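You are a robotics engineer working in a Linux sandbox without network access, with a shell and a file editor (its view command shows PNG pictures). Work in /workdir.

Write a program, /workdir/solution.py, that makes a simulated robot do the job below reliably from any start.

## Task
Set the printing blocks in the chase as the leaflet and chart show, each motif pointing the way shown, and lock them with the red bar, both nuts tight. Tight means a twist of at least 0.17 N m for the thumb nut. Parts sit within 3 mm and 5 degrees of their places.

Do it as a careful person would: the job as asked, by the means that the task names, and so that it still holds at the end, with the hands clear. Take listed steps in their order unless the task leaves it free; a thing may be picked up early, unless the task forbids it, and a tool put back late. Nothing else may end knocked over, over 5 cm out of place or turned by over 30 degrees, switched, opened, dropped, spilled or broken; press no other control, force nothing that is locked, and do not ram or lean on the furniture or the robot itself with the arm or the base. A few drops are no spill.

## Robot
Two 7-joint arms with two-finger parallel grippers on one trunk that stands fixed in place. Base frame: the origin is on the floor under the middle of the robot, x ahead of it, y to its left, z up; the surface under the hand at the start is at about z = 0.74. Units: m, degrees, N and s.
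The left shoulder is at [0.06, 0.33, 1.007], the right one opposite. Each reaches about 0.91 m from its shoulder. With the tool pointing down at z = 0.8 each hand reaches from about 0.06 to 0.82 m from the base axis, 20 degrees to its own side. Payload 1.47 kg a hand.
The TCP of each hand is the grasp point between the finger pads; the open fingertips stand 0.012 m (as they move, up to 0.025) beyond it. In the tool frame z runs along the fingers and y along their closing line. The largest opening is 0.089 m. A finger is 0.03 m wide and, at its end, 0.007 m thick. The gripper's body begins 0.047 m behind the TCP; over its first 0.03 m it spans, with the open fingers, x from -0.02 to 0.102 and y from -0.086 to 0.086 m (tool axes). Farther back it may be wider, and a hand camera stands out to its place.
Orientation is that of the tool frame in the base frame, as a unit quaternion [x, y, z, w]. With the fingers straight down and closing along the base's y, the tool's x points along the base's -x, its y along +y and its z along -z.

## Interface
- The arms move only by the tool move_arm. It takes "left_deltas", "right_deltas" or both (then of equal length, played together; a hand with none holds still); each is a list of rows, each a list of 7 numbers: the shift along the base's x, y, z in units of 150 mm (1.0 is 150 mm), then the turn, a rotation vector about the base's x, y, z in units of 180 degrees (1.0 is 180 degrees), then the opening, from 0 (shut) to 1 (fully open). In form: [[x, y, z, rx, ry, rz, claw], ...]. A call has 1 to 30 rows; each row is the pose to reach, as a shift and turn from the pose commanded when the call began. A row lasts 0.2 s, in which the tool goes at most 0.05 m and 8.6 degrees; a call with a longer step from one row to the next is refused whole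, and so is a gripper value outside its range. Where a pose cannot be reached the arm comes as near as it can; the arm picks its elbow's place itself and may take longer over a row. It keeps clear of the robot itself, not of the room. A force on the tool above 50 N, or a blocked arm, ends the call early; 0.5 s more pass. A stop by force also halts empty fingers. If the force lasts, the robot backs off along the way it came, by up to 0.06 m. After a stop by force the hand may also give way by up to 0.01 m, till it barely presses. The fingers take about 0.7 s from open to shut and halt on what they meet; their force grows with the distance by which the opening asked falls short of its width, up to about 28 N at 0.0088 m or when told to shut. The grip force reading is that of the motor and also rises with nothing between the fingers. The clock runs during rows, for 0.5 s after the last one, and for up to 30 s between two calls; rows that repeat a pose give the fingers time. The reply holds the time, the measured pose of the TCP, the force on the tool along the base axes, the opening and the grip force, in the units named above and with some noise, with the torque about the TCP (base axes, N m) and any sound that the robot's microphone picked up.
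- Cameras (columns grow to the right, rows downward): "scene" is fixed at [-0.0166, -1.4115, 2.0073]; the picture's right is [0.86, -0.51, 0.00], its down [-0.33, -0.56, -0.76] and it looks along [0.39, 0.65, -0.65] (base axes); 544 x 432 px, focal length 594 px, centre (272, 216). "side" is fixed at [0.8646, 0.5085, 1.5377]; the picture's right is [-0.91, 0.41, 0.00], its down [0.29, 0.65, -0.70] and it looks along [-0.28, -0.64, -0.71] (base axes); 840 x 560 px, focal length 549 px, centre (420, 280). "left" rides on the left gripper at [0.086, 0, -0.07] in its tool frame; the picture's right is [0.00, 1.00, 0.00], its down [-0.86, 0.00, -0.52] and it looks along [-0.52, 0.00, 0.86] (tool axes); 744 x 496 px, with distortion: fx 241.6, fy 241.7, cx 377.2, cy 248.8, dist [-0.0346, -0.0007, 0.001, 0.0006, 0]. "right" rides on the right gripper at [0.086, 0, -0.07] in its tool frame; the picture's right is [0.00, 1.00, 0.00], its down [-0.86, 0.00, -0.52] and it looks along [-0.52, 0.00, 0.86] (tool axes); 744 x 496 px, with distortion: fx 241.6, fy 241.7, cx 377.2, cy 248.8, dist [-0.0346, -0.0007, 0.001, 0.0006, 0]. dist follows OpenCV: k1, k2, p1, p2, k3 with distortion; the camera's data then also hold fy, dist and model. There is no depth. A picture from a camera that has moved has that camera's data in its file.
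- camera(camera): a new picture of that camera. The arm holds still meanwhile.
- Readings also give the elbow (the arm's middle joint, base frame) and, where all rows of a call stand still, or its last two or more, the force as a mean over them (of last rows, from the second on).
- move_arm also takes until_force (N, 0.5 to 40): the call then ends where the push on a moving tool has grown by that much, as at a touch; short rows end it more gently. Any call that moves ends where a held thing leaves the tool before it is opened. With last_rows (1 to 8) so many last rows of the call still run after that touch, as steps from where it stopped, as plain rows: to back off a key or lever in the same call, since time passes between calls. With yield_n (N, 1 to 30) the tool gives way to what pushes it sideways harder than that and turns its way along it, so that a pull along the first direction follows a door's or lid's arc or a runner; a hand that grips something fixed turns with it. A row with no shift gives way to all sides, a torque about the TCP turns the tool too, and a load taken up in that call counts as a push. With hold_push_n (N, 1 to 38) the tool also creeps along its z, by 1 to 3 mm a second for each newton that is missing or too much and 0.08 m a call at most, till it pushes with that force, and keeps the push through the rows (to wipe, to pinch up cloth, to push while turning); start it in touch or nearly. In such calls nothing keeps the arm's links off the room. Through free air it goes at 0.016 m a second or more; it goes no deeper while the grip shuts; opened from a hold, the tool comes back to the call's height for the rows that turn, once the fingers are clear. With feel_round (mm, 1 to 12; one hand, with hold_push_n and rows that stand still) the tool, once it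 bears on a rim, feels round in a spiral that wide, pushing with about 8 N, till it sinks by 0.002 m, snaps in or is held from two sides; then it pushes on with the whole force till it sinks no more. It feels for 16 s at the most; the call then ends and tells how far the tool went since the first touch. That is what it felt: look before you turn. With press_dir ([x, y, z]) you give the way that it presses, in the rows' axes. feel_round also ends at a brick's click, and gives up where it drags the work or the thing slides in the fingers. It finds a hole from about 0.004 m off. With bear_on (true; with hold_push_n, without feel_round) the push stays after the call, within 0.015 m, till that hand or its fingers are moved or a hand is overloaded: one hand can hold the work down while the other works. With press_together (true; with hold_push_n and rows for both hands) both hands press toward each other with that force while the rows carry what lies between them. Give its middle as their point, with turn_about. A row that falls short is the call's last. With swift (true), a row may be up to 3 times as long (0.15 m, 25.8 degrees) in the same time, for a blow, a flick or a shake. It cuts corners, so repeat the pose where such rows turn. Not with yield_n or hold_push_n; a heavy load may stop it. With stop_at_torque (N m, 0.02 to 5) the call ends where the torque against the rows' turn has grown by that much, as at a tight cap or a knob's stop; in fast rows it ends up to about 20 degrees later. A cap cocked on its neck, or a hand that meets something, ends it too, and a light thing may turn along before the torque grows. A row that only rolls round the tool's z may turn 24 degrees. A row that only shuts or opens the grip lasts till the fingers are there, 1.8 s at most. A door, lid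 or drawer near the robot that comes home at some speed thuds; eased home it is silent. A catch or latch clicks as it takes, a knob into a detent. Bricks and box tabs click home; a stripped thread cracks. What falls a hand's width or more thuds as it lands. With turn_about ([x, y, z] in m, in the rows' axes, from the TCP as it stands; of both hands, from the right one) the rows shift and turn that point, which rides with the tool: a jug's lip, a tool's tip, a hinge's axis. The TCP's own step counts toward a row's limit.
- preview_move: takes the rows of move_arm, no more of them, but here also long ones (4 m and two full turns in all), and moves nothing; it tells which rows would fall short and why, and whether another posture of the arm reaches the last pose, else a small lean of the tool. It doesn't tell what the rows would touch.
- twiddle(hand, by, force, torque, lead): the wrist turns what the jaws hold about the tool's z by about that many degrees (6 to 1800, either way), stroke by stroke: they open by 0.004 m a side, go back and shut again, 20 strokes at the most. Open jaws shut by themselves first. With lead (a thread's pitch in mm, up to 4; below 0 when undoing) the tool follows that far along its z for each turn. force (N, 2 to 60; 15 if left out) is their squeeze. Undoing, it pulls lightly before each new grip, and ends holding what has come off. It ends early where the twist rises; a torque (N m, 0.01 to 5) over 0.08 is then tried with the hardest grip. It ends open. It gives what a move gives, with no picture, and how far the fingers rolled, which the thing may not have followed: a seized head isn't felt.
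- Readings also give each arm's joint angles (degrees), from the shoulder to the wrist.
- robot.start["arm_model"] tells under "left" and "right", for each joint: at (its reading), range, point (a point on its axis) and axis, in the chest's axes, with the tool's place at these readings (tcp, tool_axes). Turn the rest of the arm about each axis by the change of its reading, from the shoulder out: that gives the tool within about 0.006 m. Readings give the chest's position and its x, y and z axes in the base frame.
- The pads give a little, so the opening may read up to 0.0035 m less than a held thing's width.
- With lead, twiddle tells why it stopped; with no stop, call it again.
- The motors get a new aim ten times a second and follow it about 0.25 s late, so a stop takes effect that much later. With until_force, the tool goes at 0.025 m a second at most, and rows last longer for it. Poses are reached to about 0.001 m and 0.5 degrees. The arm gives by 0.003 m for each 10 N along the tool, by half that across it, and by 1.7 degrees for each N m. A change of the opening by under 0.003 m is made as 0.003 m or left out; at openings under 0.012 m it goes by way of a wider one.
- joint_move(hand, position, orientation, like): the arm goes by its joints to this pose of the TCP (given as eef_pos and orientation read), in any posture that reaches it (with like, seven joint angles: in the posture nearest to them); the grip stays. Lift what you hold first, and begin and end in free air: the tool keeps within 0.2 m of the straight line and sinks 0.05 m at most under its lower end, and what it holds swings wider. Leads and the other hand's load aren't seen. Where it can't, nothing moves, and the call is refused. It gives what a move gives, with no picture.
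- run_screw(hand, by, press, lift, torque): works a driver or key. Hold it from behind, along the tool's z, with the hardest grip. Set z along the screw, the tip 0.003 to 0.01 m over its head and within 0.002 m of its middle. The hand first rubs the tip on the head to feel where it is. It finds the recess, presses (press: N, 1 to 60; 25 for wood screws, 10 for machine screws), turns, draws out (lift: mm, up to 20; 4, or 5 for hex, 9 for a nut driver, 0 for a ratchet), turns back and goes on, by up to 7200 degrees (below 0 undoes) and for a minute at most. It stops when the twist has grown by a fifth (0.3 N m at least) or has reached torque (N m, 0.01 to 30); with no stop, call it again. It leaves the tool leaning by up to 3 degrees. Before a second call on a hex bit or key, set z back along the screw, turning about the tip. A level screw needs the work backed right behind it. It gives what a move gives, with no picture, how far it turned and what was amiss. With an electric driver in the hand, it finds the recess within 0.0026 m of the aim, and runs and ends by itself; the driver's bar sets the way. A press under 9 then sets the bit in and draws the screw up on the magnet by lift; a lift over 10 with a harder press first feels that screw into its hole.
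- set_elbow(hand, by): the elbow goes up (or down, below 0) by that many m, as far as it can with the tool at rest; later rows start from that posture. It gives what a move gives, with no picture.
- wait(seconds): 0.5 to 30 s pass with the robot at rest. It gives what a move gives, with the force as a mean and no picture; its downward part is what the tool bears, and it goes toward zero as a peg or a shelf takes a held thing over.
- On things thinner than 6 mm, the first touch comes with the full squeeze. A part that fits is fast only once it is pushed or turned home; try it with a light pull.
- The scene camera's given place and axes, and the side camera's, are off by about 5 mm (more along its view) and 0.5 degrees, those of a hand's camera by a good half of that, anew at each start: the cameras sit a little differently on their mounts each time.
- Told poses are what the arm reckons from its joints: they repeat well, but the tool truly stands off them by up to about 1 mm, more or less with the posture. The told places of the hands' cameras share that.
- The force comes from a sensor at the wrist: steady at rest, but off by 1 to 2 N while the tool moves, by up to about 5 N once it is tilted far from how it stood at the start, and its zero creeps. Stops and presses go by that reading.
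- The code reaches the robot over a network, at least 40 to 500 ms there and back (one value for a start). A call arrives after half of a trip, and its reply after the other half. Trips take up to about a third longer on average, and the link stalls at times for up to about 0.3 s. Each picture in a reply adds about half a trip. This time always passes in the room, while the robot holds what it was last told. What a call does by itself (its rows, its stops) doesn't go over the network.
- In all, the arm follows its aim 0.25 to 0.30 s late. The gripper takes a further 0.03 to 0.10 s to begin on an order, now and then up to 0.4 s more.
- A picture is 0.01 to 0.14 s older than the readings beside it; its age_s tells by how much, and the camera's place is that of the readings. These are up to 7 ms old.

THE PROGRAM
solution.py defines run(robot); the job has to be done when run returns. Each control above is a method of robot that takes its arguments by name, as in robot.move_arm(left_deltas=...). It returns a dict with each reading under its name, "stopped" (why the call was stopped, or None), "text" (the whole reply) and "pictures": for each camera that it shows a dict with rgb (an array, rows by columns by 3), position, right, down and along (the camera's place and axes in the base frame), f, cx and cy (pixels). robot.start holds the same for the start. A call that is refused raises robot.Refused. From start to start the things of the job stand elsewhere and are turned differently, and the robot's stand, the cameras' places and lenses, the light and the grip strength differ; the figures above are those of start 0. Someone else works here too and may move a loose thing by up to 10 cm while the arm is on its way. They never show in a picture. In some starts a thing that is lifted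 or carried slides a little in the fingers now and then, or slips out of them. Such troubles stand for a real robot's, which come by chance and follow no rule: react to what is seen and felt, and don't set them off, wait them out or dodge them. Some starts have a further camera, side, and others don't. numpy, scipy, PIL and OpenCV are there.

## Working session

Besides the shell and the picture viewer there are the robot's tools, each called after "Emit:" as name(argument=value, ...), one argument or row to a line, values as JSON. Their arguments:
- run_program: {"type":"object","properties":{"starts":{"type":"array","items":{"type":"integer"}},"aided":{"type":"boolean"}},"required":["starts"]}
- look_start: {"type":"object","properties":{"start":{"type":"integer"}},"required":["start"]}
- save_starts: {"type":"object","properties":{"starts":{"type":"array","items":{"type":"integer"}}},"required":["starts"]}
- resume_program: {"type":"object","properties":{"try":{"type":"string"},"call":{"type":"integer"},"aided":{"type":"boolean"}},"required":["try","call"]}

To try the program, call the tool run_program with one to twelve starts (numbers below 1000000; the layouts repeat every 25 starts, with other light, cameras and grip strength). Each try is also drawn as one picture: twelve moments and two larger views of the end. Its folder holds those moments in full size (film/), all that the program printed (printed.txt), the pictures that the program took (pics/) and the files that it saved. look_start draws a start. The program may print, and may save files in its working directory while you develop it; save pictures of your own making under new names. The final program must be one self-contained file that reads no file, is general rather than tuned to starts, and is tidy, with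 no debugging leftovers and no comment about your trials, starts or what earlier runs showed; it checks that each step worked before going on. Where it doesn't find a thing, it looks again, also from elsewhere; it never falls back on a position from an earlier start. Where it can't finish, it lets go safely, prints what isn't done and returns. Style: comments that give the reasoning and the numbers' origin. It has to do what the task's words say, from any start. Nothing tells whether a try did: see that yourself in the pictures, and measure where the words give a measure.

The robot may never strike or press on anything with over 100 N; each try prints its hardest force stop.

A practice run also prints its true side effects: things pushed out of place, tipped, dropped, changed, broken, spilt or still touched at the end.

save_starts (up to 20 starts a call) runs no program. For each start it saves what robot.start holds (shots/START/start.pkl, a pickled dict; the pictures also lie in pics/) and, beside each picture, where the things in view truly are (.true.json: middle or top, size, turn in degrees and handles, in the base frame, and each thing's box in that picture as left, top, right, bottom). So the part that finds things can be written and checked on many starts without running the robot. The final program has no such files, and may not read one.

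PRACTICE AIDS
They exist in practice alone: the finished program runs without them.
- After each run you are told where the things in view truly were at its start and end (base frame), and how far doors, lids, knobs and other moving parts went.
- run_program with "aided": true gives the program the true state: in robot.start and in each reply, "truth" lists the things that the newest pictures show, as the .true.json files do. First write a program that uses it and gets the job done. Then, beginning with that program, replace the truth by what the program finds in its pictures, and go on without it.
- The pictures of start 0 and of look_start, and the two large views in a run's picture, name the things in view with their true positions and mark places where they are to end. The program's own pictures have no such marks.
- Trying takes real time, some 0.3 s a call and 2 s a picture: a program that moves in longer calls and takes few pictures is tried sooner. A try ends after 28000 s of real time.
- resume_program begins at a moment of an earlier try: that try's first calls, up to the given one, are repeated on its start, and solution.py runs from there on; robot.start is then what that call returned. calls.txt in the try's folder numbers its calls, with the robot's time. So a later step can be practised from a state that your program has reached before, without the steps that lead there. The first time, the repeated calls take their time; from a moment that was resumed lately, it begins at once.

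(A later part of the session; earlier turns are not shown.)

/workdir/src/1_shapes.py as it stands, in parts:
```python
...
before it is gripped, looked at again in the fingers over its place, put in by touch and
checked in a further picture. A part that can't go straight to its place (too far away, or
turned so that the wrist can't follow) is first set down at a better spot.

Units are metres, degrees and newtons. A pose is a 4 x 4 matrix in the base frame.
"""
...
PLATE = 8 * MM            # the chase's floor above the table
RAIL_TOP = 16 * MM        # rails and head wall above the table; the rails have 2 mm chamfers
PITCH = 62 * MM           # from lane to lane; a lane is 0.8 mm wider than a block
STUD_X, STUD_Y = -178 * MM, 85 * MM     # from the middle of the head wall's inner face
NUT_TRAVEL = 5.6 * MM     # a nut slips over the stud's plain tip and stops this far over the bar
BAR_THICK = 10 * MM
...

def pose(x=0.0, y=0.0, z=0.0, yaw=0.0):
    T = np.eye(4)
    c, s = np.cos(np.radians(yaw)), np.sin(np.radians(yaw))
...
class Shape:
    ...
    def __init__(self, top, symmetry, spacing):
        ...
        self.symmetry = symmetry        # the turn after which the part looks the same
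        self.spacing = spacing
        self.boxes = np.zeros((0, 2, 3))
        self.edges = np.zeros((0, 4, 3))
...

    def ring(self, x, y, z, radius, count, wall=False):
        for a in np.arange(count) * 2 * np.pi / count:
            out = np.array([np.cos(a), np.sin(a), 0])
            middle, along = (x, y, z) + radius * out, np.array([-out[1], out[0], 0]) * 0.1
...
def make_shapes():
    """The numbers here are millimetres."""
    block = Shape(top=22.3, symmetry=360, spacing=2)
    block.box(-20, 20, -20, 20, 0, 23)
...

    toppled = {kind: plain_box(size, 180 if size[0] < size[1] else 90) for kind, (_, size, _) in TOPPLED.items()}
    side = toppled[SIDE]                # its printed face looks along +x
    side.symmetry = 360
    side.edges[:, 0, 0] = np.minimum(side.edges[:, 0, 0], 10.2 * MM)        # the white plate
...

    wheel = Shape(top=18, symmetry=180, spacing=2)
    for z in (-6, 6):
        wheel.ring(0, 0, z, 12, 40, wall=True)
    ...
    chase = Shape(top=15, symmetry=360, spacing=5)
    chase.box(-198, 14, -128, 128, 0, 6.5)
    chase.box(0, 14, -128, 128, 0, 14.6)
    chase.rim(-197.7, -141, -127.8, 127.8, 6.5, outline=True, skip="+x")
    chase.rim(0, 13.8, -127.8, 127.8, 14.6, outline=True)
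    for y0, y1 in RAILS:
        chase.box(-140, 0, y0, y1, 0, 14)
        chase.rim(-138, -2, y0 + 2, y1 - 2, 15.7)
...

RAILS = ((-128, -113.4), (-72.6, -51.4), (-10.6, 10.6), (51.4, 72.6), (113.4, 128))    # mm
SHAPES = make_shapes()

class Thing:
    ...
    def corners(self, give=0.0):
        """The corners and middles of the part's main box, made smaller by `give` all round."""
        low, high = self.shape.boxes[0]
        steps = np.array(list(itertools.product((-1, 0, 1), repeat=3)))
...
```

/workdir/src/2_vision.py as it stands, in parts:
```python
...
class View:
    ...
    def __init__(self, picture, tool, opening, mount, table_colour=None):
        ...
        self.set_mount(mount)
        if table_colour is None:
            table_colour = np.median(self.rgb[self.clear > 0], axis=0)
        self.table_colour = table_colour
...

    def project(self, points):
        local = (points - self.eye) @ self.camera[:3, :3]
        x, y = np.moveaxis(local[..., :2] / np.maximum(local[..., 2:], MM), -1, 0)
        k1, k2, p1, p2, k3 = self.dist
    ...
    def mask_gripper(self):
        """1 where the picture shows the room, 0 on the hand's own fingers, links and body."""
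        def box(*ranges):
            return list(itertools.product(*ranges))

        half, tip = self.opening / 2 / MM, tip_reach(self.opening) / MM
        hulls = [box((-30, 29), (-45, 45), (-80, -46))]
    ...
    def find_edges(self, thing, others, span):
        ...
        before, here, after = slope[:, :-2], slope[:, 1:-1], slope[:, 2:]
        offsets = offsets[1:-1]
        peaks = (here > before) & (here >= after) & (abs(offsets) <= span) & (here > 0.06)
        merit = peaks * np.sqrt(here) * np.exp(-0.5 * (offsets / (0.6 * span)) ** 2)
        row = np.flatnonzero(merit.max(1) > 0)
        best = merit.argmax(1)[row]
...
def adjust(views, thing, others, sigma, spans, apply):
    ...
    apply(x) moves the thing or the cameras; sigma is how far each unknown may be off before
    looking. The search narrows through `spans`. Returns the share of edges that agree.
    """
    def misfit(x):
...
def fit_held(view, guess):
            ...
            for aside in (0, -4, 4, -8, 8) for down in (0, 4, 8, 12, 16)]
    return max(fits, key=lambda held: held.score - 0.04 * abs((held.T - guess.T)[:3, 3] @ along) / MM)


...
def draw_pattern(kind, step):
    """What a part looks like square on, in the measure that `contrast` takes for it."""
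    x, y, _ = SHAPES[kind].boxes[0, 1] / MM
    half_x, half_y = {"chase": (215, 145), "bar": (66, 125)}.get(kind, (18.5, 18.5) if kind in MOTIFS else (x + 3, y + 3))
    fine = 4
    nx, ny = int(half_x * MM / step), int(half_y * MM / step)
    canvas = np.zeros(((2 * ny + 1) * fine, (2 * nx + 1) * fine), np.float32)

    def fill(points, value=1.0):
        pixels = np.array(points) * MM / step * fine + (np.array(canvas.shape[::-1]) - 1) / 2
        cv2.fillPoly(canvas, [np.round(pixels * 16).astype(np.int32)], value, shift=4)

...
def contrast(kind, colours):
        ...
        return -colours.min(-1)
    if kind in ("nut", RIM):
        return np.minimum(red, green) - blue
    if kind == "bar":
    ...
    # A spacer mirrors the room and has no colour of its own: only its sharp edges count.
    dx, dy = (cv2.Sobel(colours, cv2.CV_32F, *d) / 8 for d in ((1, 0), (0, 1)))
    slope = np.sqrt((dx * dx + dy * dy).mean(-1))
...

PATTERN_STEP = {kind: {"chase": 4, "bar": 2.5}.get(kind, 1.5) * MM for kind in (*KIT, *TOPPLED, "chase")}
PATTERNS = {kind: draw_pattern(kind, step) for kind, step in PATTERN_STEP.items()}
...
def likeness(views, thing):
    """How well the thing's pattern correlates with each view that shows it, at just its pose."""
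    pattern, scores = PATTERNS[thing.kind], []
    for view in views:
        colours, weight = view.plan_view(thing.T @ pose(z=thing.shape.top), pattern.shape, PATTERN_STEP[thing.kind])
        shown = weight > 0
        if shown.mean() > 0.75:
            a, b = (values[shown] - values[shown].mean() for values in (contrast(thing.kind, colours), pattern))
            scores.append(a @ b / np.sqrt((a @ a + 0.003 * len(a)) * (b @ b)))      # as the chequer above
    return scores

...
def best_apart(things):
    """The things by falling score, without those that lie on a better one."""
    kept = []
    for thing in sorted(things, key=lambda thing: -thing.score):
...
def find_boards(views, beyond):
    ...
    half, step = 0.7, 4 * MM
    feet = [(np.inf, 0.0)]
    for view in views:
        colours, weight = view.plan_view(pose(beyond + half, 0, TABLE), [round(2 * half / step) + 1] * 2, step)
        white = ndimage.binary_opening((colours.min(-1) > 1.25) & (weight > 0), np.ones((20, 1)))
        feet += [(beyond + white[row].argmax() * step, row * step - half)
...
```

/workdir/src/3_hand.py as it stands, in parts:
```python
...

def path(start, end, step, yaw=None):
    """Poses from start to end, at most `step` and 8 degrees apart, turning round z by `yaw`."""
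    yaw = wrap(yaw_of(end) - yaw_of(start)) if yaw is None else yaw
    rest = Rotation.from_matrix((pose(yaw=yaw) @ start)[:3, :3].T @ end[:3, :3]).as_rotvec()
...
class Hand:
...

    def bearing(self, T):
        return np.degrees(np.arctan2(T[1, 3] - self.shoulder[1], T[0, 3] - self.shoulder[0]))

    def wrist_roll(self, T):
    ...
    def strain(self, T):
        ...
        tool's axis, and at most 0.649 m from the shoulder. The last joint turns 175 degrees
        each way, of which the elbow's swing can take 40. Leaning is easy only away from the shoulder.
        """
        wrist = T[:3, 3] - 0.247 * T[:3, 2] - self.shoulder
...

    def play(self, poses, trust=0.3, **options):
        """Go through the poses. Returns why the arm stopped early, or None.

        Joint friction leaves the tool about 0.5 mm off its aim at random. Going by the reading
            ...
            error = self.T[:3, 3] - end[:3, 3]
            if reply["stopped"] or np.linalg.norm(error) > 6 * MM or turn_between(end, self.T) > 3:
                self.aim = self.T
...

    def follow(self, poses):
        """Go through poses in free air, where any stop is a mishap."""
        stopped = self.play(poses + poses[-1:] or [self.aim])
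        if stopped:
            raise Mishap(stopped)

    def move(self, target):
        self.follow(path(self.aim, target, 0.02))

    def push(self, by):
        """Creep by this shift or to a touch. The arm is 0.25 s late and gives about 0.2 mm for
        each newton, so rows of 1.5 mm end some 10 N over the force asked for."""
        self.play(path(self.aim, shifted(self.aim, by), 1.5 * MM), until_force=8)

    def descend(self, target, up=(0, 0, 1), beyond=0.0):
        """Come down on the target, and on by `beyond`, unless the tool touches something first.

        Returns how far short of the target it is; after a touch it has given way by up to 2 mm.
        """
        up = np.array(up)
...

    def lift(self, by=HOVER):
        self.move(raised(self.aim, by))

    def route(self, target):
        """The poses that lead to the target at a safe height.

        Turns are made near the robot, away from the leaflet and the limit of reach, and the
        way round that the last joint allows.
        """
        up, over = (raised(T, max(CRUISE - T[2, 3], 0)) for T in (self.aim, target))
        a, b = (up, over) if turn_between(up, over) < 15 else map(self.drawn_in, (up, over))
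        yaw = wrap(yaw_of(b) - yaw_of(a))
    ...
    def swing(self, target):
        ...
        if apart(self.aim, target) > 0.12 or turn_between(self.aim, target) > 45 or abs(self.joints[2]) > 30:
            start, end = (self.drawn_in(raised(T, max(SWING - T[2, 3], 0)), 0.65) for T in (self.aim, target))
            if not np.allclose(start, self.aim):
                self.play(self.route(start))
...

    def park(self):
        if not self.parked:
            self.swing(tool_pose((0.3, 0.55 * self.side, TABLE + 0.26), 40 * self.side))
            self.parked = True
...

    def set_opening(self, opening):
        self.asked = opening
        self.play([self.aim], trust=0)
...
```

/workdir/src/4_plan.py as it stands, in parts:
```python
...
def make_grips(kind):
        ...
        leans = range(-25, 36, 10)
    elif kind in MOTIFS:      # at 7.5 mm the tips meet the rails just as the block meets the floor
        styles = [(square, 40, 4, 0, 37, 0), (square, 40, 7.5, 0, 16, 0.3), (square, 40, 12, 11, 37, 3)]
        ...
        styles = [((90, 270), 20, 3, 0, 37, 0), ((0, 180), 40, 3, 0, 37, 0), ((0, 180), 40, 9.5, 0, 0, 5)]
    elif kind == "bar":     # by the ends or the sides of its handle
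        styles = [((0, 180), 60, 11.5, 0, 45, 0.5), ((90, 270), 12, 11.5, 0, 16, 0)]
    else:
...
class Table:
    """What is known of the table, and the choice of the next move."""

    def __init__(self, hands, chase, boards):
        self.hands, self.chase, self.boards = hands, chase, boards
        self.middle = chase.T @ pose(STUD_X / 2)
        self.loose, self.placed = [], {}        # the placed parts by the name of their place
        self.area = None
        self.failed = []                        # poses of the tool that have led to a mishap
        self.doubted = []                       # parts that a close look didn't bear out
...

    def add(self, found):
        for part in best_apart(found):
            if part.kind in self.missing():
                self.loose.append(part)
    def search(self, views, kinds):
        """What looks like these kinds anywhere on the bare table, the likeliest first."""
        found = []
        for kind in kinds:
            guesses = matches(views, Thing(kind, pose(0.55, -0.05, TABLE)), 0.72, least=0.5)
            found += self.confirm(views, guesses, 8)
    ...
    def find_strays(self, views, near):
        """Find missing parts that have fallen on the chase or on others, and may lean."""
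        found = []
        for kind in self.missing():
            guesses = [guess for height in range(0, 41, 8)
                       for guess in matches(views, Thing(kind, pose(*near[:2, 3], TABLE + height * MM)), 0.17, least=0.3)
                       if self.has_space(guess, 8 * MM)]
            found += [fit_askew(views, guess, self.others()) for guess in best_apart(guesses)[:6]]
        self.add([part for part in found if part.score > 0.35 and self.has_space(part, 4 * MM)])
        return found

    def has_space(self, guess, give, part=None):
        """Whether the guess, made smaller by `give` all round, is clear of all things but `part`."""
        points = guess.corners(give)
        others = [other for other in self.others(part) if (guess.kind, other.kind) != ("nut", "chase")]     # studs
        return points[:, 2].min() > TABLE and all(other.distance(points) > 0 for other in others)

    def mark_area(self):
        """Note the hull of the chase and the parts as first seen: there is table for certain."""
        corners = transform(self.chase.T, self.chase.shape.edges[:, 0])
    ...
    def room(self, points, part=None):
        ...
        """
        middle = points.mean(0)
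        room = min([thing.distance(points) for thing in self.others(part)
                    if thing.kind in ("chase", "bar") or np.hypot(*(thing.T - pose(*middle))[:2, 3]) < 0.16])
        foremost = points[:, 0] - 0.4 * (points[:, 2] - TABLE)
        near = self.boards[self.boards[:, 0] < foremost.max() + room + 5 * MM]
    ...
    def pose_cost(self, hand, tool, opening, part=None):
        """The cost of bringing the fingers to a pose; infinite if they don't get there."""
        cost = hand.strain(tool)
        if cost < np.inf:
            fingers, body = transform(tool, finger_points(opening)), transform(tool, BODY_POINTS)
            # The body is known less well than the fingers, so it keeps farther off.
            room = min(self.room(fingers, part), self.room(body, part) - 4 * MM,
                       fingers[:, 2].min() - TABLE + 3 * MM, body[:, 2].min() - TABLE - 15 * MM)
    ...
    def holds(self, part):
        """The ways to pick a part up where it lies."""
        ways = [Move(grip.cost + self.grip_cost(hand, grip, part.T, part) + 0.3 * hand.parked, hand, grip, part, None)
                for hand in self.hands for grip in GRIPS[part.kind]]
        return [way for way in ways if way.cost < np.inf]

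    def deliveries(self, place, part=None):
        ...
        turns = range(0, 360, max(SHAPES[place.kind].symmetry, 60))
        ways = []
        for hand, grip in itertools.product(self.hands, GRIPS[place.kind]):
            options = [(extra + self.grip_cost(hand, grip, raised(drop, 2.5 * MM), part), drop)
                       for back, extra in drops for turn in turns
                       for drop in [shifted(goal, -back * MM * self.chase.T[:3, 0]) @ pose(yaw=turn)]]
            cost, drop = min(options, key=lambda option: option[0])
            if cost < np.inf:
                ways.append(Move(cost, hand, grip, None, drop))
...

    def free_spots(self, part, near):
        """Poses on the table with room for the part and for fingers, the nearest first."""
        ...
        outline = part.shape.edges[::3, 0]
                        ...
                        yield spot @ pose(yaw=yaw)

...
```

View /workdir/runs/022_start45/film.png

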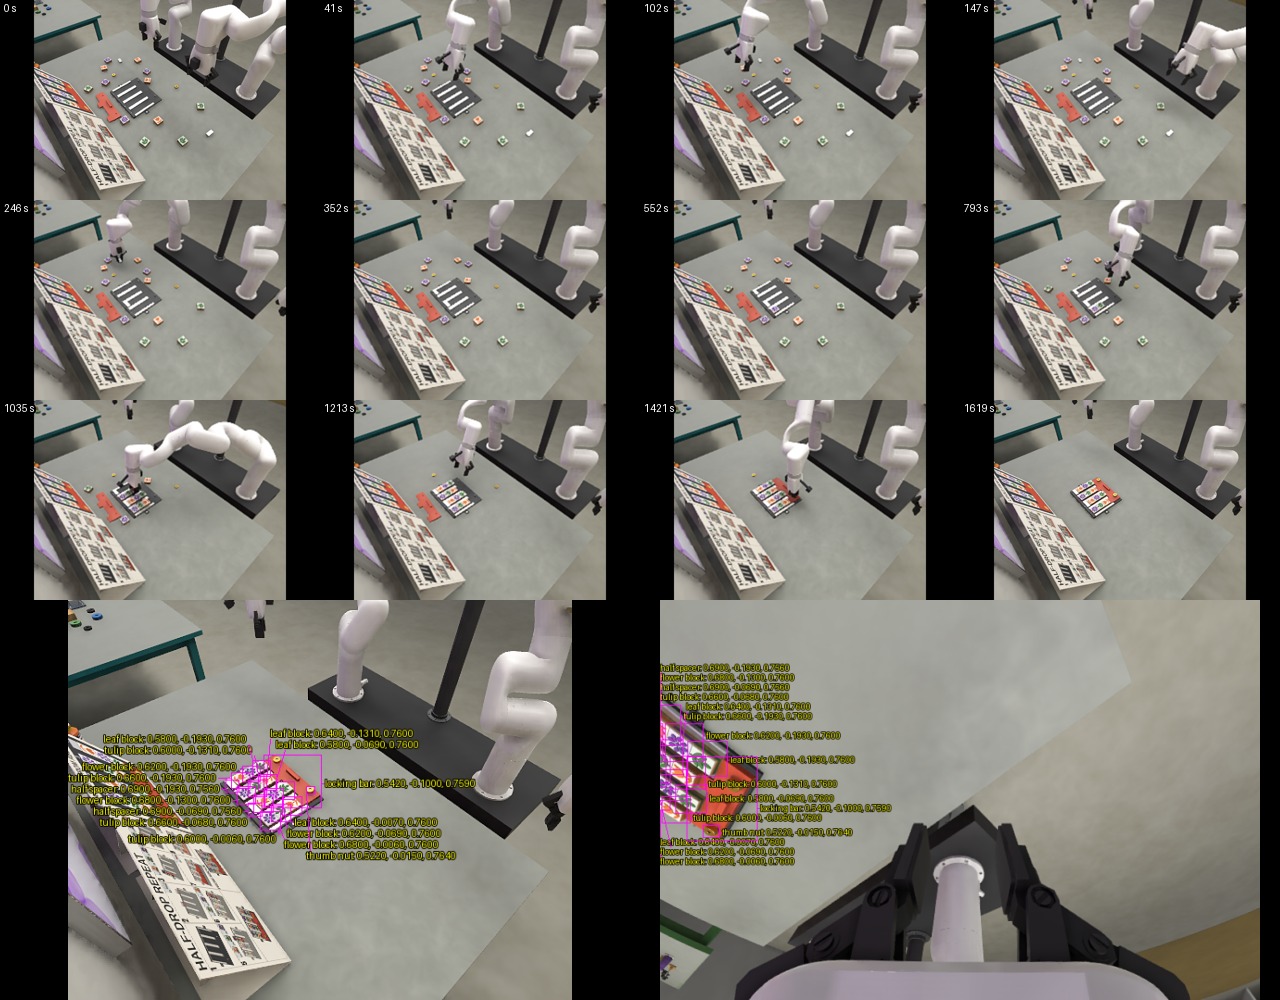

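```bash
cd /workdir; cp -r src backup/src_008; python - <<'E'
import re
def sub(path, pairs):
    s=open(path).read()
    for a,b in pairs:
        assert s.count(a)==1,(path,s.count(a),a)
        s=s.replace(a,b)
    open(path,'w').write(s)

sub('src/1_shapes.py',[
('''checked in a further picture. A part that can't go straight to its place (too far away, or
turned so that the wrist can't follow) is first set down at a better spot.
''','''checked in a further picture. A part that can't go straight to its place (too far away, or
turned so that the wrist can't follow) is first set down at a better spot. After any mishap the
table is looked over again, and a part that has fallen is fetched back and stood upright.
'''),
('''RAIL_TOP = 16 * MM        # rails and head wall above the table; the rails have 2 mm chamfers
''',''),
('''STUD_X, STUD_Y = -178 * MM, 85 * MM     # from the middle of the head wall's inner face
''','''RAILS = ((-128, -113.4), (-72.6, -51.4), (-10.6, 10.6), (51.4, 72.6), (113.4, 128))    # y, in mm
STUD_X, STUD_Y = -178 * MM, 85 * MM     # from the middle of the head wall's inner face
'''),
('''RAILS = ((-128, -113.4), (-72.6, -51.4), (-10.6, 10.6), (51.4, 72.6), (113.4, 128))    # mm
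''',''),
('''def pose(x=0.0, y=0.0, z=0.0, yaw=0.0):
''','''def pose(x=0.0, y=0.0, z=0.0, yaw=0.0):
'''),
('''        self.spacing = spacing
''','''        self.spacing = spacing          # of the edge points, in mm like all sizes that are given
'''),
('''    def ring(self, x, y, z, radius, count, wall=False):
''','''    def ring(self, x, y, z, radius, count, wall=False):
        """A level circle, seen from above or, on a wall, only from its own side."""
'''),
('''    """The numbers here are millimetres."""
''','''    """The models by kind, in millimetres. Edges are rounded, so they show a little inside."""
'''),
('''    toppled = {kind: plain_box(size, 180 if size[0] < size[1] else 90) for kind, (_, size, _) in TOPPLED.items()}
''','''    toppled = {kind: plain_box(size, 180 if size[0] < size[1] else 90)
               for kind, (_, size, _) in TOPPLED.items()}
'''),
('''    wheel = Shape(top=18, symmetry=180, spacing=2)
''','''    wheel = Shape(top=18, symmetry=180, spacing=2)      # a nut on its rim
'''),
('''    chase.box(-198, 14, -128, 128, 0, 6.5)
    chase.box(0, 14, -128, 128, 0, 14.6)
''','''    chase.box(-198, 14, -128, 128, 0, 6.5)              # floor
    chase.box(0, 14, -128, 128, 0, 14.6)                # head wall
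'''),
('''    for y0, y1 in RAILS:
        chase.box''','''    for y0, y1 in RAILS:                                # with 2 mm chamfers
        chase.box'''),
('''        """The corners and middles of the part's main box, made smaller by `give` all round."""
''','''        """The corners and middles of the part's main box, made smaller by `give` all round."""
'''),
])

sub('src/2_vision.py',[
('''        if table_colour is None:
            table_colour''','''        if table_colour is None:        # most of what a hand sees from above is table
            table_colour'''),
('''    def project(self, points):
''','''    def project(self, points):
        """The pixels of points in the base frame, by OpenCV's lens model."""
'''),
('''        """1 where the picture shows the room, 0 on the hand's own fingers, links and body."""
''','''        """1 where the picture shows the room, 0 on the hand's own fingers, links and body.

        The boxes (mm, in the tool's frame) are drawn round them as they appear in the picture.
        """
'''),
('''        offsets = offsets[1:-1]
''','''        offsets = offsets[1:-1]
        # An edge changes by over 6 % of the table's colour per pixel, which grain doesn't.
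        # The nearest strong one is taken, and placed by a parabola through its peak.
'''),
('''    looking. The search narrows through `spans`. Returns the share of edges that agree.
''','''    looking. The search narrows through `spans` (pixels). Returns the share of edges that agree
    within a pixel; a model that shows fewer than 20 points can't score in full.
'''),
('''    return max(fits, key=lambda held: held.score - 0.04 * abs((held.T - guess.T)[:3, 3] @ along) / MM)
''','''    return max(fits, key=lambda held: held.score - 0.04 * abs((held.T - guess.T)[:3, 3] @ along) / MM)
'''),
('''    """What a part looks like square on, in the measure that `contrast` takes for it."""
    x, y, _ = SHAPES[kind].boxes[0, 1] / MM
    half_x, half_y = {"chase": (215, 145), "bar": (66, 125)}.get(kind, (18.5, 18.5) if kind in MOTIFS else (x + 3, y + 3))
    fine = 4
''','''    """What a part looks like square on, in the measure that `contrast` takes for it.

    The outlines (mm) are traced from close-up pictures. A motif is matched within its block's
    face; all else with a margin of table round it.
    """
    x, y, _ = SHAPES[kind].boxes[0, 1] / MM
    halves = {"chase": (215, 145), "bar": (66, 125), **dict.fromkeys(MOTIFS, (18.5, 18.5))}
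    half_x, half_y = halves.get(kind, (x + 3, y + 3))
    fine = 4                # drawn this much larger, for smooth edges
'''),
('''    if kind in ("nut", RIM):
        return np.minimum''','''    if kind in ("nut", RIM):            # brass
        return np.minimum'''),
('''    if kind == "bar":
        return np.clip''','''    if kind == "bar":                   # red, whether lit or in shadow
        return np.clip'''),
('''    dx, dy = (cv2.Sobel''','''    dx, dy = (cv2.Sobel'''),
('''PATTERN_STEP = {kind:''','''# A motif's strokes are 2 mm wide; the large parts do with coarser pixels.
PATTERN_STEP = {kind:'''),
('''    pattern, scores = PATTERNS[thing.kind], []
    for view in views:
        colours, weight = view.plan_view(thing.T @ pose(z=thing.shape.top), pattern.shape, PATTERN_STEP[thing.kind])
        shown = weight > 0
        if shown.mean() > 0.75:
            a, b = (values[shown] - values[shown].mean() for values in (contrast(thing.kind, colours), pattern))
            scores.append(a @ b / np.sqrt((a @ a + 0.003 * len(a)) * (b @ b)))      # as the chequer above
''','''    pattern, step, scores = PATTERNS[thing.kind], PATTERN_STEP[thing.kind], []
    for view in views:
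        colours, weight = view.plan_view(thing.T @ pose(z=thing.shape.top), pattern.shape, step)
        shown = weight > 0
        if shown.mean() > 0.75:
            a, b = contrast(thing.kind, colours)[shown], pattern[shown]
            a, b = a - a.mean(), b - b.mean()
            noise = 0.003 * len(a)      # as much as the chequer in `matches` adds
            scores.append(a @ b / np.sqrt((a @ a + noise) * (b @ b)))
'''),
('''    """The things by falling score, without those that lie on a better one."""
''','''    """The things by falling score, without those within half a block of a better one."""
'''),
])

sub('src/3_hand.py',[
('''    """Poses from start to end, at most `step` and 8 degrees apart, turning round z by `yaw`."""
''','''    """Poses from start to end that turn round z by `yaw`; a row may turn by 8.6 degrees."""
'''),
('''    def bearing(self, T):
''','''    def bearing(self, T):
        """The direction from the shoulder to a pose, as seen from above."""
'''),
('''        each way, of which the elbow's swing can take 40. Leaning is easy only away from the shoulder.
''','''        each way, of which the elbow's swing can take 40. The wrist has to stay clear of the
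        trunk, and leaning is easy only away from the shoulder.
'''),
('''    def play(self, poses, trust=0.3, **options):
        """Go through the poses. Returns why the arm stopped early, or None.
''','''    def play(self, poses, trust=0.3, slack=6 * MM, **options):
        """Go through the poses. Returns why the arm stopped early or over `slack` off, or None.
'''),
('np.linalg.norm(error) > 6 * MM','np.linalg.norm(error) > slack'),
('''    def follow(self, poses):
        """Go through poses in free air, where any stop is a mishap."""
        stopped = self.play(poses + poses[-1:] or [self.aim])
''','''    def follow(self, poses, **options):
        """Go through poses in free air, where any stop is a mishap. The last is held for a row."""
        stopped = self.play(poses + poses[-1:] or [self.aim], **options)
'''),
('''    def move(self, target):
        self.follow(path(self.aim, target, 0.02))
''','''    def move(self, by):
        self.follow(path(self.aim, shifted(self.aim, by), 0.02))
'''),
('''        """Creep by this shift or to a touch. The arm is 0.25 s late and gives about 0.2 mm for
        each newton, so rows of 1.5 mm end some 10 N over the force asked for."""
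''','''        """Creep by this shift or to a touch.

        The arm is 0.25 s late and gives about 0.2 mm for each newton, so rows of 1.5 mm end
        some 10 N over the force asked for.
        """
'''),
('''        Returns how far short of the target it is; after a touch it has given way by up to 2 mm.
''','''        The last 28 mm, where a 23 mm block can be met, go slowly; 7 N is well over what the
        sensor is off by in motion. Returns how far short of the target the tool is, of which up
        to 2 mm are its giving way after a touch.
'''),
('''    def lift(self, by=HOVER):
        self.move(raised(self.aim, by))
''','''    def lift(self, by=HOVER):
        """Rise into free air.

        A press leaves the commanded pose up to 7 mm deeper than the reading. That shows only
        once the tool is free, so here the reading is trusted in full.
        """
        self.follow(path(self.aim, raised(self.aim, by), 0.02), trust=1, slack=15 * MM)
'''),
('''            start, end = (self.drawn_in(raised(T, max(SWING - T[2, 3], 0)), 0.65) for T in (self.aim, target))
''','''            start, end = (self.drawn_in(at_least(T, SWING), 0.65) for T in (self.aim, target))
'''),
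('''        up, over = (raised(T, max(CRUISE - T[2, 3], 0)) for T in (self.aim, target))
''','''        up, over = at_least(self.aim, CRUISE), at_least(target, CRUISE)
'''),
('''def path(start, end''','''def at_least(T, height):
    return raised(T, max(height - T[2, 3], 0))


def path(start, end'''),
('''    def park(self):
''','''    def park(self):
        """Wait high up at the arm's own side, out of the other's way."""
'''),
('''    def set_opening(self, opening):
''','''    def set_opening(self, opening):
'''),
])

sub('src/4_plan.py',[
('''    elif kind in MOTIFS:      # at 7.5''','''    elif kind in MOTIFS:    # at 7.5'''),
('''    """What is known of the table, and the choice of the next move."""
''','''    """What is known of the table, and the choice of the next move.

    Costs only rank the choices. One unit stands for 10 degrees of lean, for a joint near its
    limit, or for each millimetre that the fingers lack of 4 mm of room.
    """
'''),
('''        self.area = None
''','''        self.area = None                        # where parts may be set down
'''),
('''    def add(self, found):
''','''    def add(self, found):
        """Take on the best of the finds, as far as the kit has such parts."""
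'''),
('''        """What looks like these kinds anywhere on the bare table, the likeliest first."""
''','''        """What looks like these kinds on the bare table in the arms' reach, the likeliest first."""
'''),
('''        """Find missing parts that have fallen on the chase or on others, and may lean."""
        found = []
        for kind in self.missing():
            guesses = [guess for height in range(0, 41, 8)
                       for guess in matches(views, Thing(kind, pose(*near[:2, 3], TABLE + height * MM)), 0.17, least=0.3)
                       if self.has_space(guess, 8 * MM)]
            found += [fit_askew(views, guess, self.others()) for guess in best_apart(guesses)[:6]]
        self.add([part for part in found if part.score > 0.35 and self.has_space(part, 4 * MM)])
        return found
''','''        """Find missing parts that have fallen on the chase or on others, and may lean.

        Their height isn't known, so each level up to the top of the set blocks is searched.
        """
        levels, found = [pose(*near[:2, 3], TABLE + height * MM) for height in range(0, 41, 8)], []
        for kind in self.missing():
            guesses = [guess for T in levels for guess in matches(views, Thing(kind, T), 0.17, least=0.3)
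                       if self.has_space(guess, 8 * MM)]
            found += [fit_askew(views, guess, self.others()) for guess in best_apart(guesses)[:6]]
        self.add([part for part in found if part.score > 0.35 and self.has_space(part, 4 * MM)])
'''),
('''        """Whether the guess, made smaller by `give` all round, is clear of all things but `part`."""
        points = guess.corners(give)
        others = [other for other in self.others(part) if (guess.kind, other.kind) != ("nut", "chase")]     # studs
''','''        """Whether the guess, made smaller by `give` all round, is clear of all things but `part`.

        A nut may sit on a stud, so the chase doesn't count against it.
        """
        points = guess.corners(give)
        others = [other for other in self.others(part) if (guess.kind, other.kind) != ("nut", "chase")]
'''),
('''        found = []
        for guess in itertools.islice((guess for guess in guesses if self.has_space(guess, 4 * MM, part)), most):
''','''        free, found = (guess for guess in guesses if self.has_space(guess, 4 * MM, part)), []
        for guess in itertools.islice(free, most):
'''),
('''        middle = points.mean(0)
        room = min([thing.distance(points) for thing in self.others(part)
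                    if thing.kind in ("chase", "bar") or np.hypot(*(thing.T - pose(*middle))[:2, 3]) < 0.16])
''','''        middle = pose(*points.mean(0))
        room = min(thing.distance(points) for thing in self.others(part)
                   if thing.kind in ("chase", "bar") or apart(thing.T, middle) < 0.16)
'''),
('''        """The cost of bringing the fingers to a pose; infinite if they don't get there."""
''','''        """The cost of bringing the fingers to a pose; infinite if they don't get there.

        They need 1.2 mm of room, as the tool is true to about 1 mm. What has failed costs more
        each time, so that another way is tried.
        """
'''),
('''        ways = [Move(grip.cost + self.grip_cost(hand, grip, part.T, part) + 0.3 * hand.parked, hand, grip, part, None)
                for hand in self.hands for grip in GRIPS[part.kind]]
        return [way for way in ways if way.cost < np.inf]
''','''        ways = []
        for hand, grip in itertools.product(self.hands, GRIPS[part.kind]):
            cost = grip.cost + self.grip_cost(hand, grip, part.T, part) + 0.3 * hand.parked
            if cost < np.inf:
                ways.append(Move(cost, hand, grip, part, None))
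        return ways
'''),
('''        grid = [pose(x, y, TABLE) for x in np.arange(0.3, 0.75, 0.025) for y in np.arange(-0.6, 0.6, 0.025)]
        outline = part.shape.edges[::3, 0]
        for spot in sorted(grid, key=lambda spot: sum(apart(spot, T) for T in near)):
            if self.area.find_simplex(spot[:2, 3]) >= 0 and self.room(spot[None, :3, 3], part) > 55 * MM:
                for yaw in range(0, min(part.shape.symmetry, 360), 30):
                    points = transform(spot @ pose(yaw=yaw), outline)
                    if self.room(points, part) > 25 * MM and (self.area.find_simplex(points[:, :2]) >= 0).all():
                        yield spot @ pose(yaw=yaw)
''','''        def free(points, room):
            return (self.area.find_simplex(points[:, :2]) >= 0).all() and self.room(points, part) > room

        grid = [pose(x, y, TABLE) for x in np.arange(0.3, 0.75, 0.025) for y in np.arange(-0.6, 0.6, 0.025)]
        outline = part.shape.edges[::3, 0]
        for spot in sorted(grid, key=lambda spot: apart(spot, part.T) + apart(spot, self.foot)):
            if free(spot[None, :3, 3], 55 * MM):
                for yaw in range(0, part.shape.symmetry, 30):
                    if free(transform(spot @ pose(yaw=yaw), outline), 25 * MM):
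                        yield spot @ pose(yaw=yaw)
'''),
('''    def free_spots(self, part, near):
        """Poses on the table with room for the part and for fingers, the nearest first."""
''','''    def free_spots(self, part):
        """Poses on the table with room for the part and for fingers, the shortest detour first."""
'''),
('''        self.middle = chase.T @ pose(STUD_X / 2)
''','''        self.middle, self.foot = chase.T @ pose(STUD_X / 2), chase.T @ pose(STUD_X)
'''),
('''        """The best move of a part to a spot from where it can go to its place, or None."""
        holds, best = self.holds(part), None
        deliveries = deliveries or [Move(0, hand, grip, part, None) for hand in self.hands for grip in GRIPS[part.kind]]
''','''        """The best move of a part to a spot from where it can be delivered, or None.

        With no deliveries given, it only has to be picked up again from there.
        """
        holds, best = self.holds(part), None
        deliveries = deliveries or [Move(0, hand, grip, part, None)
                                    for hand in self.hands for grip in GRIPS[part.kind]]
'''),
('''        spots = self.free_spots(part, (part.T, self.chase.T @ pose(STUD_X))) if holds else ()
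        for count, spot in enumerate(spots):
            if best and best.cost < 2 + count / 50:     # grow''','''        for count, spot in enumerate(self.free_spots(part) if holds else ()):
            if best and best.cost < 2 + count / 50:     # grow'''),
('''        spots = self.free_spots(part, (part.T, self.chase.T @ pose(STUD_X))) if holds else ()
        for count, spot in enumerate(spots):
''','''        for count, spot in enumerate(self.free_spots(part) if holds else ()):
'''),
('''        """The best move that sets a toppled part down tipped past its balance, or None."""
''','''        """The best move that sets a toppled part down tipped past its balance, or None.

        The fingers close along the axis of the fall, and whatever is lowest touches the table.
        """
'''),
('''        """Whether the part sits at its place or up to `back` short of it, the right way round."""
''','''        """Whether the part sits at its place, within the task's tolerances, or up to `back` short."""
'''),
('''        return sorted((part for part in self.loose if part.astray and part is not self.seated(place)
                       and not any(self.in_line(part, other) for other in leaflet())), key=lambda part: -part.T[2, 3])
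''','''        strays = [part for part in self.loose if part.astray and part is not self.seated(place)
                  and not any(self.in_line(part, other) for other in leaflet())]
        return sorted(strays, key=lambda part: -part.T[2, 3])
'''),
('''        """The next move toward filling the place, and whether it ends at the place."""
''','''        """The next move toward filling the place, and whether it ends at the place.

        Strays are cleared away first, unless the only one is just the part that is wanted.
        """
'''),
])

sub('src/5_job.py',[
('''SURVEYS = (''','''# Where the left hand looks from (the right one mirrors it). The first round covers what the arms
# reach; the second looks in between, and at the sides and the near edge.
SURVEYS = ('''),
('''FIRM = 0.3                  # N m: more than this isn't needed
''','''FIRM = 0.3                  # N m: more than this isn't needed
SHORT = 4.5 * MM            # a descent that ends higher has met something (2 mm are the arm's give)
'''),
('''    def use(self, hand):
''','''    def use(self, hand):
        """Give the table to this hand."""
'''),
('''                if score < 0.7:
''','''                if score < 0.7:         # nearly all of the fingers' edges show
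'''),
('''    def find_chase(self, views):
''','''    def find_chase(self, views):
        """The table with the chase and the boards on it, or None. Parts may hide some of the chase."""
'''),
('''        if hand.descend(part.T @ grip.T, up=part.T[:3, 2]) > 4.5 * MM:''','''        if hand.descend(part.T @ grip.T, up=part.T[:3, 2]) > SHORT:'''),
('''    def check_grip(self, grip):
''','''    def check_grip(self, grip):
        """The opening reads up to 3.5 mm less than the width of what is held."""
'''),
('''    def set_down(self, part, grip, spot):
''','''    def set_down(self, part, grip, spot):
        """Put the held part on the table, by touch."""
'''),
('''            high = hand.descend(seat, beyond=3 * MM) > 4.5 * MM
            if place.kind == "nut" or place.kind == "bar" and high:
''','''            high = hand.descend(seat, beyond=3 * MM) > SHORT
            # A nut that stands on its stud's tip is only 3 mm too high, so it is always felt in.
            if place.kind == "nut" or (place.kind == "bar" and high):
'''),
('''            if not high:
                break
''','''            if not high:
                break
            hand.lift()
'''),
('''        if place.kind in LANE_PARTS and short < 10 * MM:
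            hand.lift(1.5 * MM)
''','''        if place.kind in LANE_PARTS and short < 10 * MM:
            hand.move((0, 0, 1.5 * MM))         # just off the floor, so that only its neighbour stops it
'''),
('''        for hand, aside, lean, up in itertools.product(self.hands, (0, -6, 6, -9, 9), (0, 5, 10, 15, 20), (3, 11)):
''','''        choices = itertools.product(self.hands, (0, -6, 6, -9, 9), (0, 5, 10, 15, 20), (3, 11))
        for hand, aside, lean, up in choices:
'''),
('''        if hand.descend(start) > 4.5 * MM:
            table.failed''','''        if hand.descend(start) > SHORT:
            table.failed'''),
('''        hand.move(shifted(hand.aim, -5 * MM * ahead))
''','''        hand.move(-5 * MM * ahead)
'''),
('''        if hand.descend(start) > 4.5 * MM:
            raise Mishap(f"the fingers met something beside {place''','''        if hand.descend(start) > SHORT:
            raise Mishap(f"the fingers met something beside {place'''),
('''        any(hand.stroke(start, TIGHT) for _ in range(20))
''','''        for _ in range(20):
            if hand.stroke(start, TIGHT):
                break
'''),
('''        """Work on a place till it is filled; after a mishap, see first how things lie now."""
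        self.proof_due |= place.kind == "bar"
''','''        """Work on a place till it is filled; after a mishap, see first how things lie now.

        Fetching back and righting a fallen part takes up to five moves; there is time for three.
        """
        self.proof_due |= place.kind == "bar"       # it needs all four lanes closed up
'''),
('''    def do(self):
        left = list(itertools.dropwhile(self.fill, leaflet()))
''','''    def do(self):
        """Fill the places in their order, as far as that goes; then let go, stand clear and report."""
        left = list(itertools.dropwhile(self.fill, leaflet()))
'''),
('''        print("Not done:" if left or self.faults else "Done.", "; ".join(self.faults + [place.name for place in left]))
''','''        undone = self.faults + [place.name for place in left]
        print("Not done: " + "; ".join(undone) if undone else "Done.")
'''),
])
E
./build.sh final; awk '{ if (length($0) > 110) print NR": "$0 }' solution.py; grep -n "\.move(" solution.py; grep -n "free_spots\|find_strays" dev/*.py
```

```text
1561 solution.py
653:         colours, weight = view.plan_view(pose(beyond + half, 0, TABLE), [round(2 * half / step) + 1] * 2, step)
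902:         places += [Place(f"the {motif} of column {column}", motif, pose(-first - 40 * MM * row, y, PLATE, yaw))
1411:            hand.move((0, 0, 1.5 * MM))         # just off the floor, so that only its neighbour stops it
1441:        hand.move(-5 * MM * ahead)
dev/log.py:62:Table.find_strays = _quiet(Table.find_strays)
dev/log.py:79:for _m in ('find_loose', 'find_strays'): _trace(Table, _m, lambda s, r, *a: str(s.missing()) + ' ' + ' '.join('%s(%.0f,%.0f,%.0f t%.0f)%.2f' % (p.kind[:2] + (p.kind[-5:] if p.kind in TOPPLED else ""), *p.T[:3, 3] * 1000, tilt_of(p.T), p.score) for p in s.loose[::-1]))
dev/t17.py:32:    found=tb.find_strays([vs[n] for n in ns],near)
dev/topple.py:20:    found = tb.find_strays(job.look_round(centre), centre)
dev/topple.py:30:        found = tb.find_strays(job.look_round(centre), centre)
```

```bash
cd /workdir; python - <<'E'
import re,glob,math
for f in sorted(glob.glob('runs/*/log.txt')):
    L=open(f).read().split('\n'); n=0; out=[]
    for i,l in enumerate(L):
        m=re.match(r'  pick (\w+)\(([-\d.]+) ([-\d.]+)',l)
        if not m: continue
        n+=1
        x,y=float(m[2]),float(m[3]); best=None
        for k in L[i+1:i+25]:
            if k.startswith('  ') and not k.startswith('   '): break
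            if "isn't where it was" in k: out.append('#%d %s LOST'%(n,m[1])); break
            q=re.match(r'      fit %s \[\d+\] pre ([\d.]+) score ([\d.]+) \(([-\d.]+) ([-\d.]+)'%m[1],k)
            if q and float(q[1])*float(q[2])>0.38:
                d=math.hypot(float(q[3])-x,float(q[4])-y)
                best=d if best is None else min(best,d)
        if best and best>8: out.append('#%d %s %.0fmm'%(n,m[1],best))
    print(f.split('/')[1],n,out)
E
```

```text
008_start0 4 []
009_start0 3 ['#1 spacer 58mm']
009_start28 6 []
010_start25 14 []
010_start26 2 []
010_start27 9 []
010_start28 17 []
016_start29 18 ['#4 leaf 57mm', '#5 leaf 30mm']
016_start40 13 []
017_start30 0 []
017_start31 0 []
017_start32 0 []
017_start33 0 []
018_start30 22 ['#2 spacer LOST', '#3 spacer LOST', '#4 spacer LOST', '#5 spacer LOST', '#6 spacer LOST', '#7 spacer LOST', '#8 spacer LOST']
019_start31 22 []
020_start32 24 []
020_start33 24 ['#4 leaf 58mm']
020_start34 21 []
020_start35 18 []
021_start36 23 []
022_start37 17 []
022_start38 17 []
022_start39 18 ['#2 spacer 74mm']
022_start41 19 ['#5 leaf LOST']
022_start42 18 []
022_start43 18 []
022_start44 19 []
022_start45 19 ['#3 flower LOST']
```

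```bash
cd /workdir; python - <<'E'
def sub(path, pairs):
    s=open(path).read()
    for a,b in pairs:
        assert s.count(a)==1,(path,s.count(a),a)
        s=s.replace(a,b)
    open(path,'w').write(s)
sub('src/2_vision.py',[
('''    feet = [(np.inf, 0.0)]
    for view in views:
        colours, weight = view.plan_view(pose(beyond + half, 0, TABLE), [round(2 * half / step) + 1] * 2, step)
''','''    size, feet = [round(2 * half / step) + 1] * 2, [(np.inf, 0.0)]
    for view in views:
        colours, weight = view.plan_view(pose(beyond + half, 0, TABLE), size, step)
''')])
sub('src/4_plan.py',[
('''        places += [Place(f"the {motif} of column {column}", motif, pose(-first - 40 * MM * row, y, PLATE, yaw))
                   for row, (motif, yaw) in enumerate(motifs)]
''','''        for row, (motif, yaw) in enumerate(motifs):
            T = pose(-first - 40 * MM * row, y, PLATE, yaw)
            places.append(Place(f"the {motif} of column {column}", motif, T))
''')])
sub('src/5_job.py',[
('''The first round covers what the arms
# reach; the second looks in between, and at the sides and the near edge.''','''The first round shows most of what
# the arms reach; the second looks in between, and at the sides and the near edge.'''),
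('''Fetching back and righting a fallen part takes up to five moves; there is time for three.''',
 '''Fetching back, righting and placing a fallen part can take five tries; 15 allow for three falls.''')])
E
./build.sh; python -c "
import importlib.util,sys,os
os.chdir('/tmp'); s=importlib.util.spec_from_file_location('s','/workdir/solution.py'); m=importlib.util.module_from_spec(s); s.loader.exec_module(m); print([p.name for p in m.leaflet()][:4])"; cat dev/t5.py | head -40
```

```text
1651 solution.py
['the spacer of column 2', 'the spacer of column 4', 'the flower of column 1', 'the leaf of column 1']
import sys,time; sys.path.insert(0,'/workdir/dev')
from common import *
globals().update(load_src('1','2','3','4'))
np.set_printoptions(precision=2,suppress=True,linewidth=200)
KIND={'flower block':'flower','leaf block':'leaf','tulip block':'tulip','half spacer':'spacer','locking bar':'bar','thumb nut':'nut'}
L=pickle.load(open('/workdir/dev/layouts.pkl','rb'))
class R: pass
for s in map(int,sys.argv[1:]):
    r=R(); r.start=pickle.load(open(f'/workdir/shots/{s}/start.pkl','rb'))
    hands=[Hand(r,n) for n in('left','right')]
    T,F=L[s]; ch=Thing('chase',pose(round(T[0,3]/.05)*.05,round(T[1,3]/.05)*.05,TABLE))
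    F=F[(F[:,0]>.8)]; F[:,0]+=np.round(T[0,3]/.05)*.05-T[0,3]
    tb=Table(hands,ch,F)
    for t in truth(s):
        k=KIND[t['name']]; P=pose(*t['centre'][:2],TABLE,t['yaw']+90)
        if k=='bar': P=P@pose(-.02)
        tb.loose.append(Thing(k,P))
    tb.area=Delaunay([t.T[:2,3] for t in tb.loose]+[transform(ch.T,c)[:2] for c in [(x,y,0) for x in(-.2,0) for y in(-.13,.13)]])
    out=[]; t0=time.time()
    for pl in leaflet()[:-1]:
        for k in range(4):
            try: m,final=tb.next_move(pl)
            except Mishap as e: out.append('!!FAIL '+pl.name); break
            tool=m.part.T@m.grip.T; lean=180-tilt_of(tool)
            back=apart(m.drop,ch.T@pl.T)*1000
            out.append(f"{m.part.kind[:2]}{m.hand.name[0].upper()}{'' if lean<1 else '/%.0f'%lean}"+('' if final else '>(%.2f,%.2f)'%tuple(m.drop[:2,3]))+('p' if final and back>10 else '')+(' c%.0f'%m.cost if m.cost>5.5 else ''))
            for h in hands: h.parked=h is not m.hand
            if final:
                tb.loose.remove(m.part); m.part.T=ch.T@pl.T; tb.placed[pl.name]=m.part; break
            m.part.T=m.drop
    print(s,'%.0fs'%(time.time()-t0),', '.join(out),flush=True)
```

Emit:
run_program(
  starts=[46,47],
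)

```text
start 46: the program ran to its end; ended at 807 s after 470 calls; force stops 0; side effects: none; picture: runs/023_start46/film.png
truly, at the start (base frame, m): flower block middle [0.411, 0.172, 0.752], turned 114.0 degrees; leaf block middle [0.48, 0.323, 0.752], turned 57.0 degrees; tulip block middle [0.771, -0.348, 0.752], turned -130.0 degrees; half spacer middle [0.674, 0.068, 0.748], turned 89.0 degrees; tulip block middle [0.464, -0.031, 0.752], turned -111.0 degrees; flower block middle [0.578, -0.349, 0.752], turned -30.0 degrees; leaf block middle [0.689, 0.2, 0.752], turned -155.0 degrees; flower block middle [0.472, -0.146, 0.752], turned 111.0 degrees; leaf block middle [0.7, -0.339, 0.752], turned -89.0 degrees; tulip block middle [0.582, 0.182, 0.752], turned 24.0 degrees; half spacer middle [0.613, -0.471, 0.748], turned -179.0 degrees; tulip block middle [0.452, -0.514, 0.752], turned 125.0 degrees; flower block middle [0.763, -0.44, 0.752], turned 127.0 degrees; leaf block middle [0.426, 0.088, 0.752], turned -46.0 degrees; locking bar middle [0.779, -0.132, 0.751], turned -80.0 degrees; thumb nut middle [0.559, 0.029, 0.746], turned 154.0 degrees
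truly, at the end (base frame, m): flower block middle [0.68, -0.056, 0.76], turned 90.0 degrees; leaf block middle [0.58, -0.119, 0.76], turned 90.0 degrees; tulip block middle [0.6, -0.18, 0.76], turned -90.0 degrees; half spacer middle [0.69, -0.243, 0.756], turned 90.0 degrees; tulip block middle [0.6, -0.057, 0.76], turned -90.0 degrees; flower block middle [0.68, -0.18, 0.76], turned 0.0 degrees; leaf block middle [0.58, -0.243, 0.76], turned 90.0 degrees; flower block middle [0.62, -0.118, 0.76], turned 90.0 degrees; leaf block middle [0.64, -0.18, 0.76], turned -90.0 degrees; tulip block middle [0.66, -0.242, 0.76], turned 90.0 degrees; half spacer middle [0.69, -0.118, 0.756], turned -90.0 degrees; tulip block middle [0.66, -0.119, 0.76], turned 90.0 degrees; flower block middle [0.62, -0.243, 0.76], turned -180.0 degrees; leaf block middle [0.64, -0.056, 0.76], turned -90.0 degrees; locking bar middle [0.543, -0.15, 0.759], turned -90.0 degrees; thumb nut middle [0.522, -0.065, 0.764], turned 164.0 degrees
Done.

start 47: the program ran to its end; ended at 854 s after 488 calls; force stops 0; side effects: none; picture: runs/023_start47/film.png
truly, at the start (base frame, m): flower block middle [0.643, 0.078, 0.752], turned -31.0 degrees; leaf block middle [0.777, 0.158, 0.752], turned -2.0 degrees; tulip block middle [0.392, -0.14, 0.752], turned 180.0 degrees; half spacer middle [0.616, 0.155, 0.748], turned 136.0 degrees; tulip block middle [0.454, 0.238, 0.752], turned 108.0 degrees; flower block middle [0.799, -0.236, 0.752], turned -59.0 degrees; leaf block middle [0.54, 0.242, 0.752], turned 116.0 degrees; flower block middle [0.564, -0.395, 0.752], turned 145.0 degrees; leaf block middle [0.798, -0.463, 0.752], turned -107.0 degrees; tulip block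 middle [0.777, 0.254, 0.752], turned -173.0 degrees; half spacer middle [0.549, -0.301, 0.748], turned 5.0 degrees; tulip block middle [0.493, -0.484, 0.752], turned 1.0 degrees; flower block middle [0.477, -0.234, 0.752], turned -2.0 degrees; leaf block middle [0.485, 0.067, 0.752], turned 16.0 degrees; locking bar middle [0.781, -0.025, 0.751], turned -86.0 degrees; thumb nut middle [0.545, 0.115, 0.746], turned -75.0 degrees
truly, at the end (base frame, m): flower block middle [0.68, -0.007, 0.76], turned -90.0 degrees; leaf block middle [0.58, -0.193, 0.76], turned 90.0 degrees; tulip block middle [0.6, -0.007, 0.76], turned -90.0 degrees; half spacer middle [0.69, -0.193, 0.756], turned 90.0 degrees; tulip block middle [0.66, -0.069, 0.76], turned 90.0 degrees; flower block middle [0.62, -0.193, 0.76], turned -90.0 degrees; leaf block middle [0.58, -0.069, 0.76], turned 90.0 degrees; flower block middle [0.68, -0.131, 0.76], turned -180.0 degrees; leaf block middle [0.64, -0.131, 0.76], turned -90.0 degrees; tulip block middle [0.66, -0.193, 0.76], turned 90.0 degrees; half spacer middle [0.69, -0.069, 0.756], turned 90.0 degrees; tulip block middle [0.6, -0.131, 0.76], turned -90.0 degrees; flower block middle [0.62, -0.069, 0.76], turned 0.0 degrees; leaf block middle [0.64, -0.007, 0.76], turned -90.0 degrees; locking bar middle [0.542, -0.1, 0.759], turned -90.0 degrees; thumb nut middle [0.522, -0.015, 0.764], turned -65.0 degrees
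Done.
```

```bash
cd /workdir; dev/events.sh 023 200; ls pics | head -50; ls -la start0/pics; ls /tmp/*.png | head -50
```

```text
== 023_start46 grip 29 picks 17 strokes .............TFfFT.............TFFFT
held tulip [44] 0.86 a-0.8 z-12.4 c-0.4 SLID
PRINT Done.
== 023_start47 grip 29 picks 18 strokes .............TffFT.............TFffT
held leaf [32] 0.92 a2.5 z-1.9 c0.1 SLID
PRINT Done.
a.png
total 1992
drwxr-xr-x 2 agent agent   4096 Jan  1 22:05 .
drwxr-xr-x 3 agent agent   4096 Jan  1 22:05 ..
-rw-r--r-- 1 agent agent    269 Jan  1  1970 000_left.json
-rw-r--r-- 1 agent agent 428152 Jan  1  1970 000_left.png
-rw-r--r-- 1 agent agent    271 Jan  1  1970 000_right.json
-rw-r--r-- 1 agent agent 542229 Jan  1  1970 000_right.png
-rw-r--r-- 1 agent agent    197 Jan  1  1970 000_scene.json
-rw-r--r-- 1 agent agent 366445 Jan  1  1970 000_scene.png
-rw-r--r-- 1 agent agent    198 Jan  1  1970 000_side.json
-rw-r--r-- 1 agent agent 670541 Jan  1  1970 000_side.png
/tmp/a.png
/tmp/b.png
/tmp/m0.png
/tmp/m1.png
```

```bash
cd /workdir; ls runs | head -20; ls runs/001_start0/pics | head -40; cat survey.py | head -60
```

```text
003_start0
004_start0
005_start0
006_start0
007_start15
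007_start16
007_start18
007_start6
008_start0
009_start0
009_start28
010_start25
010_start26
010_start27
010_start28
011_start28
012_start28
013_start28
014_start28
015_start28
import pickle, json, glob, numpy as np
def things(s):
    th={}
    for f in glob.glob(f'/workdir/shots/{s}/pics/*.true.json'):
        for t in json.load(open(f))['things']: th[(t['name'],tuple(t['centre']))]=t
    return list(th.values())
if __name__=='__main__':
  for s in range(25):
    T=things(s); out=[]
    for t in T:
        c=t['centre']; d=np.hypot(c[0]-.06,abs(c[1])-.33)
        if d>0.70: out.append(f"{t['name'][:4]}{d:.2f}({c[0]:.2f},{c[1]:.2f},{t['yaw']:.0f})")
    P=np.array([t['centre'][:2] for t in T if t['name']!='locking bar']); D=np.linalg.norm(P[:,None]-P,axis=2)+np.eye(len(P))
    print(s,f'mind {D.min():.3f}',' '.join(out))
  d=pickle.load(open('shots/0/start.pkl','rb'))
  for h in ('left','right'):
    m=d['arm_model'][h]; P=np.array(m['point']);A=np.array(m['axis'])
    print(h,[np.round(np.linalg.norm(P[i+1]-P[i]),4) for i in range(6)], np.array(m['tcp'])-P[6])
    print('upper',(P[3]-P[1])@A[2], np.linalg.norm(np.cross(P[3]-P[1],A[2])),'fore',(P[4]-P[3])@A[4],np.linalg.norm(np.cross(P[4]-P[3],A[4])))ls: cannot access 'runs/001_start0/pics': No such file or directory
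```

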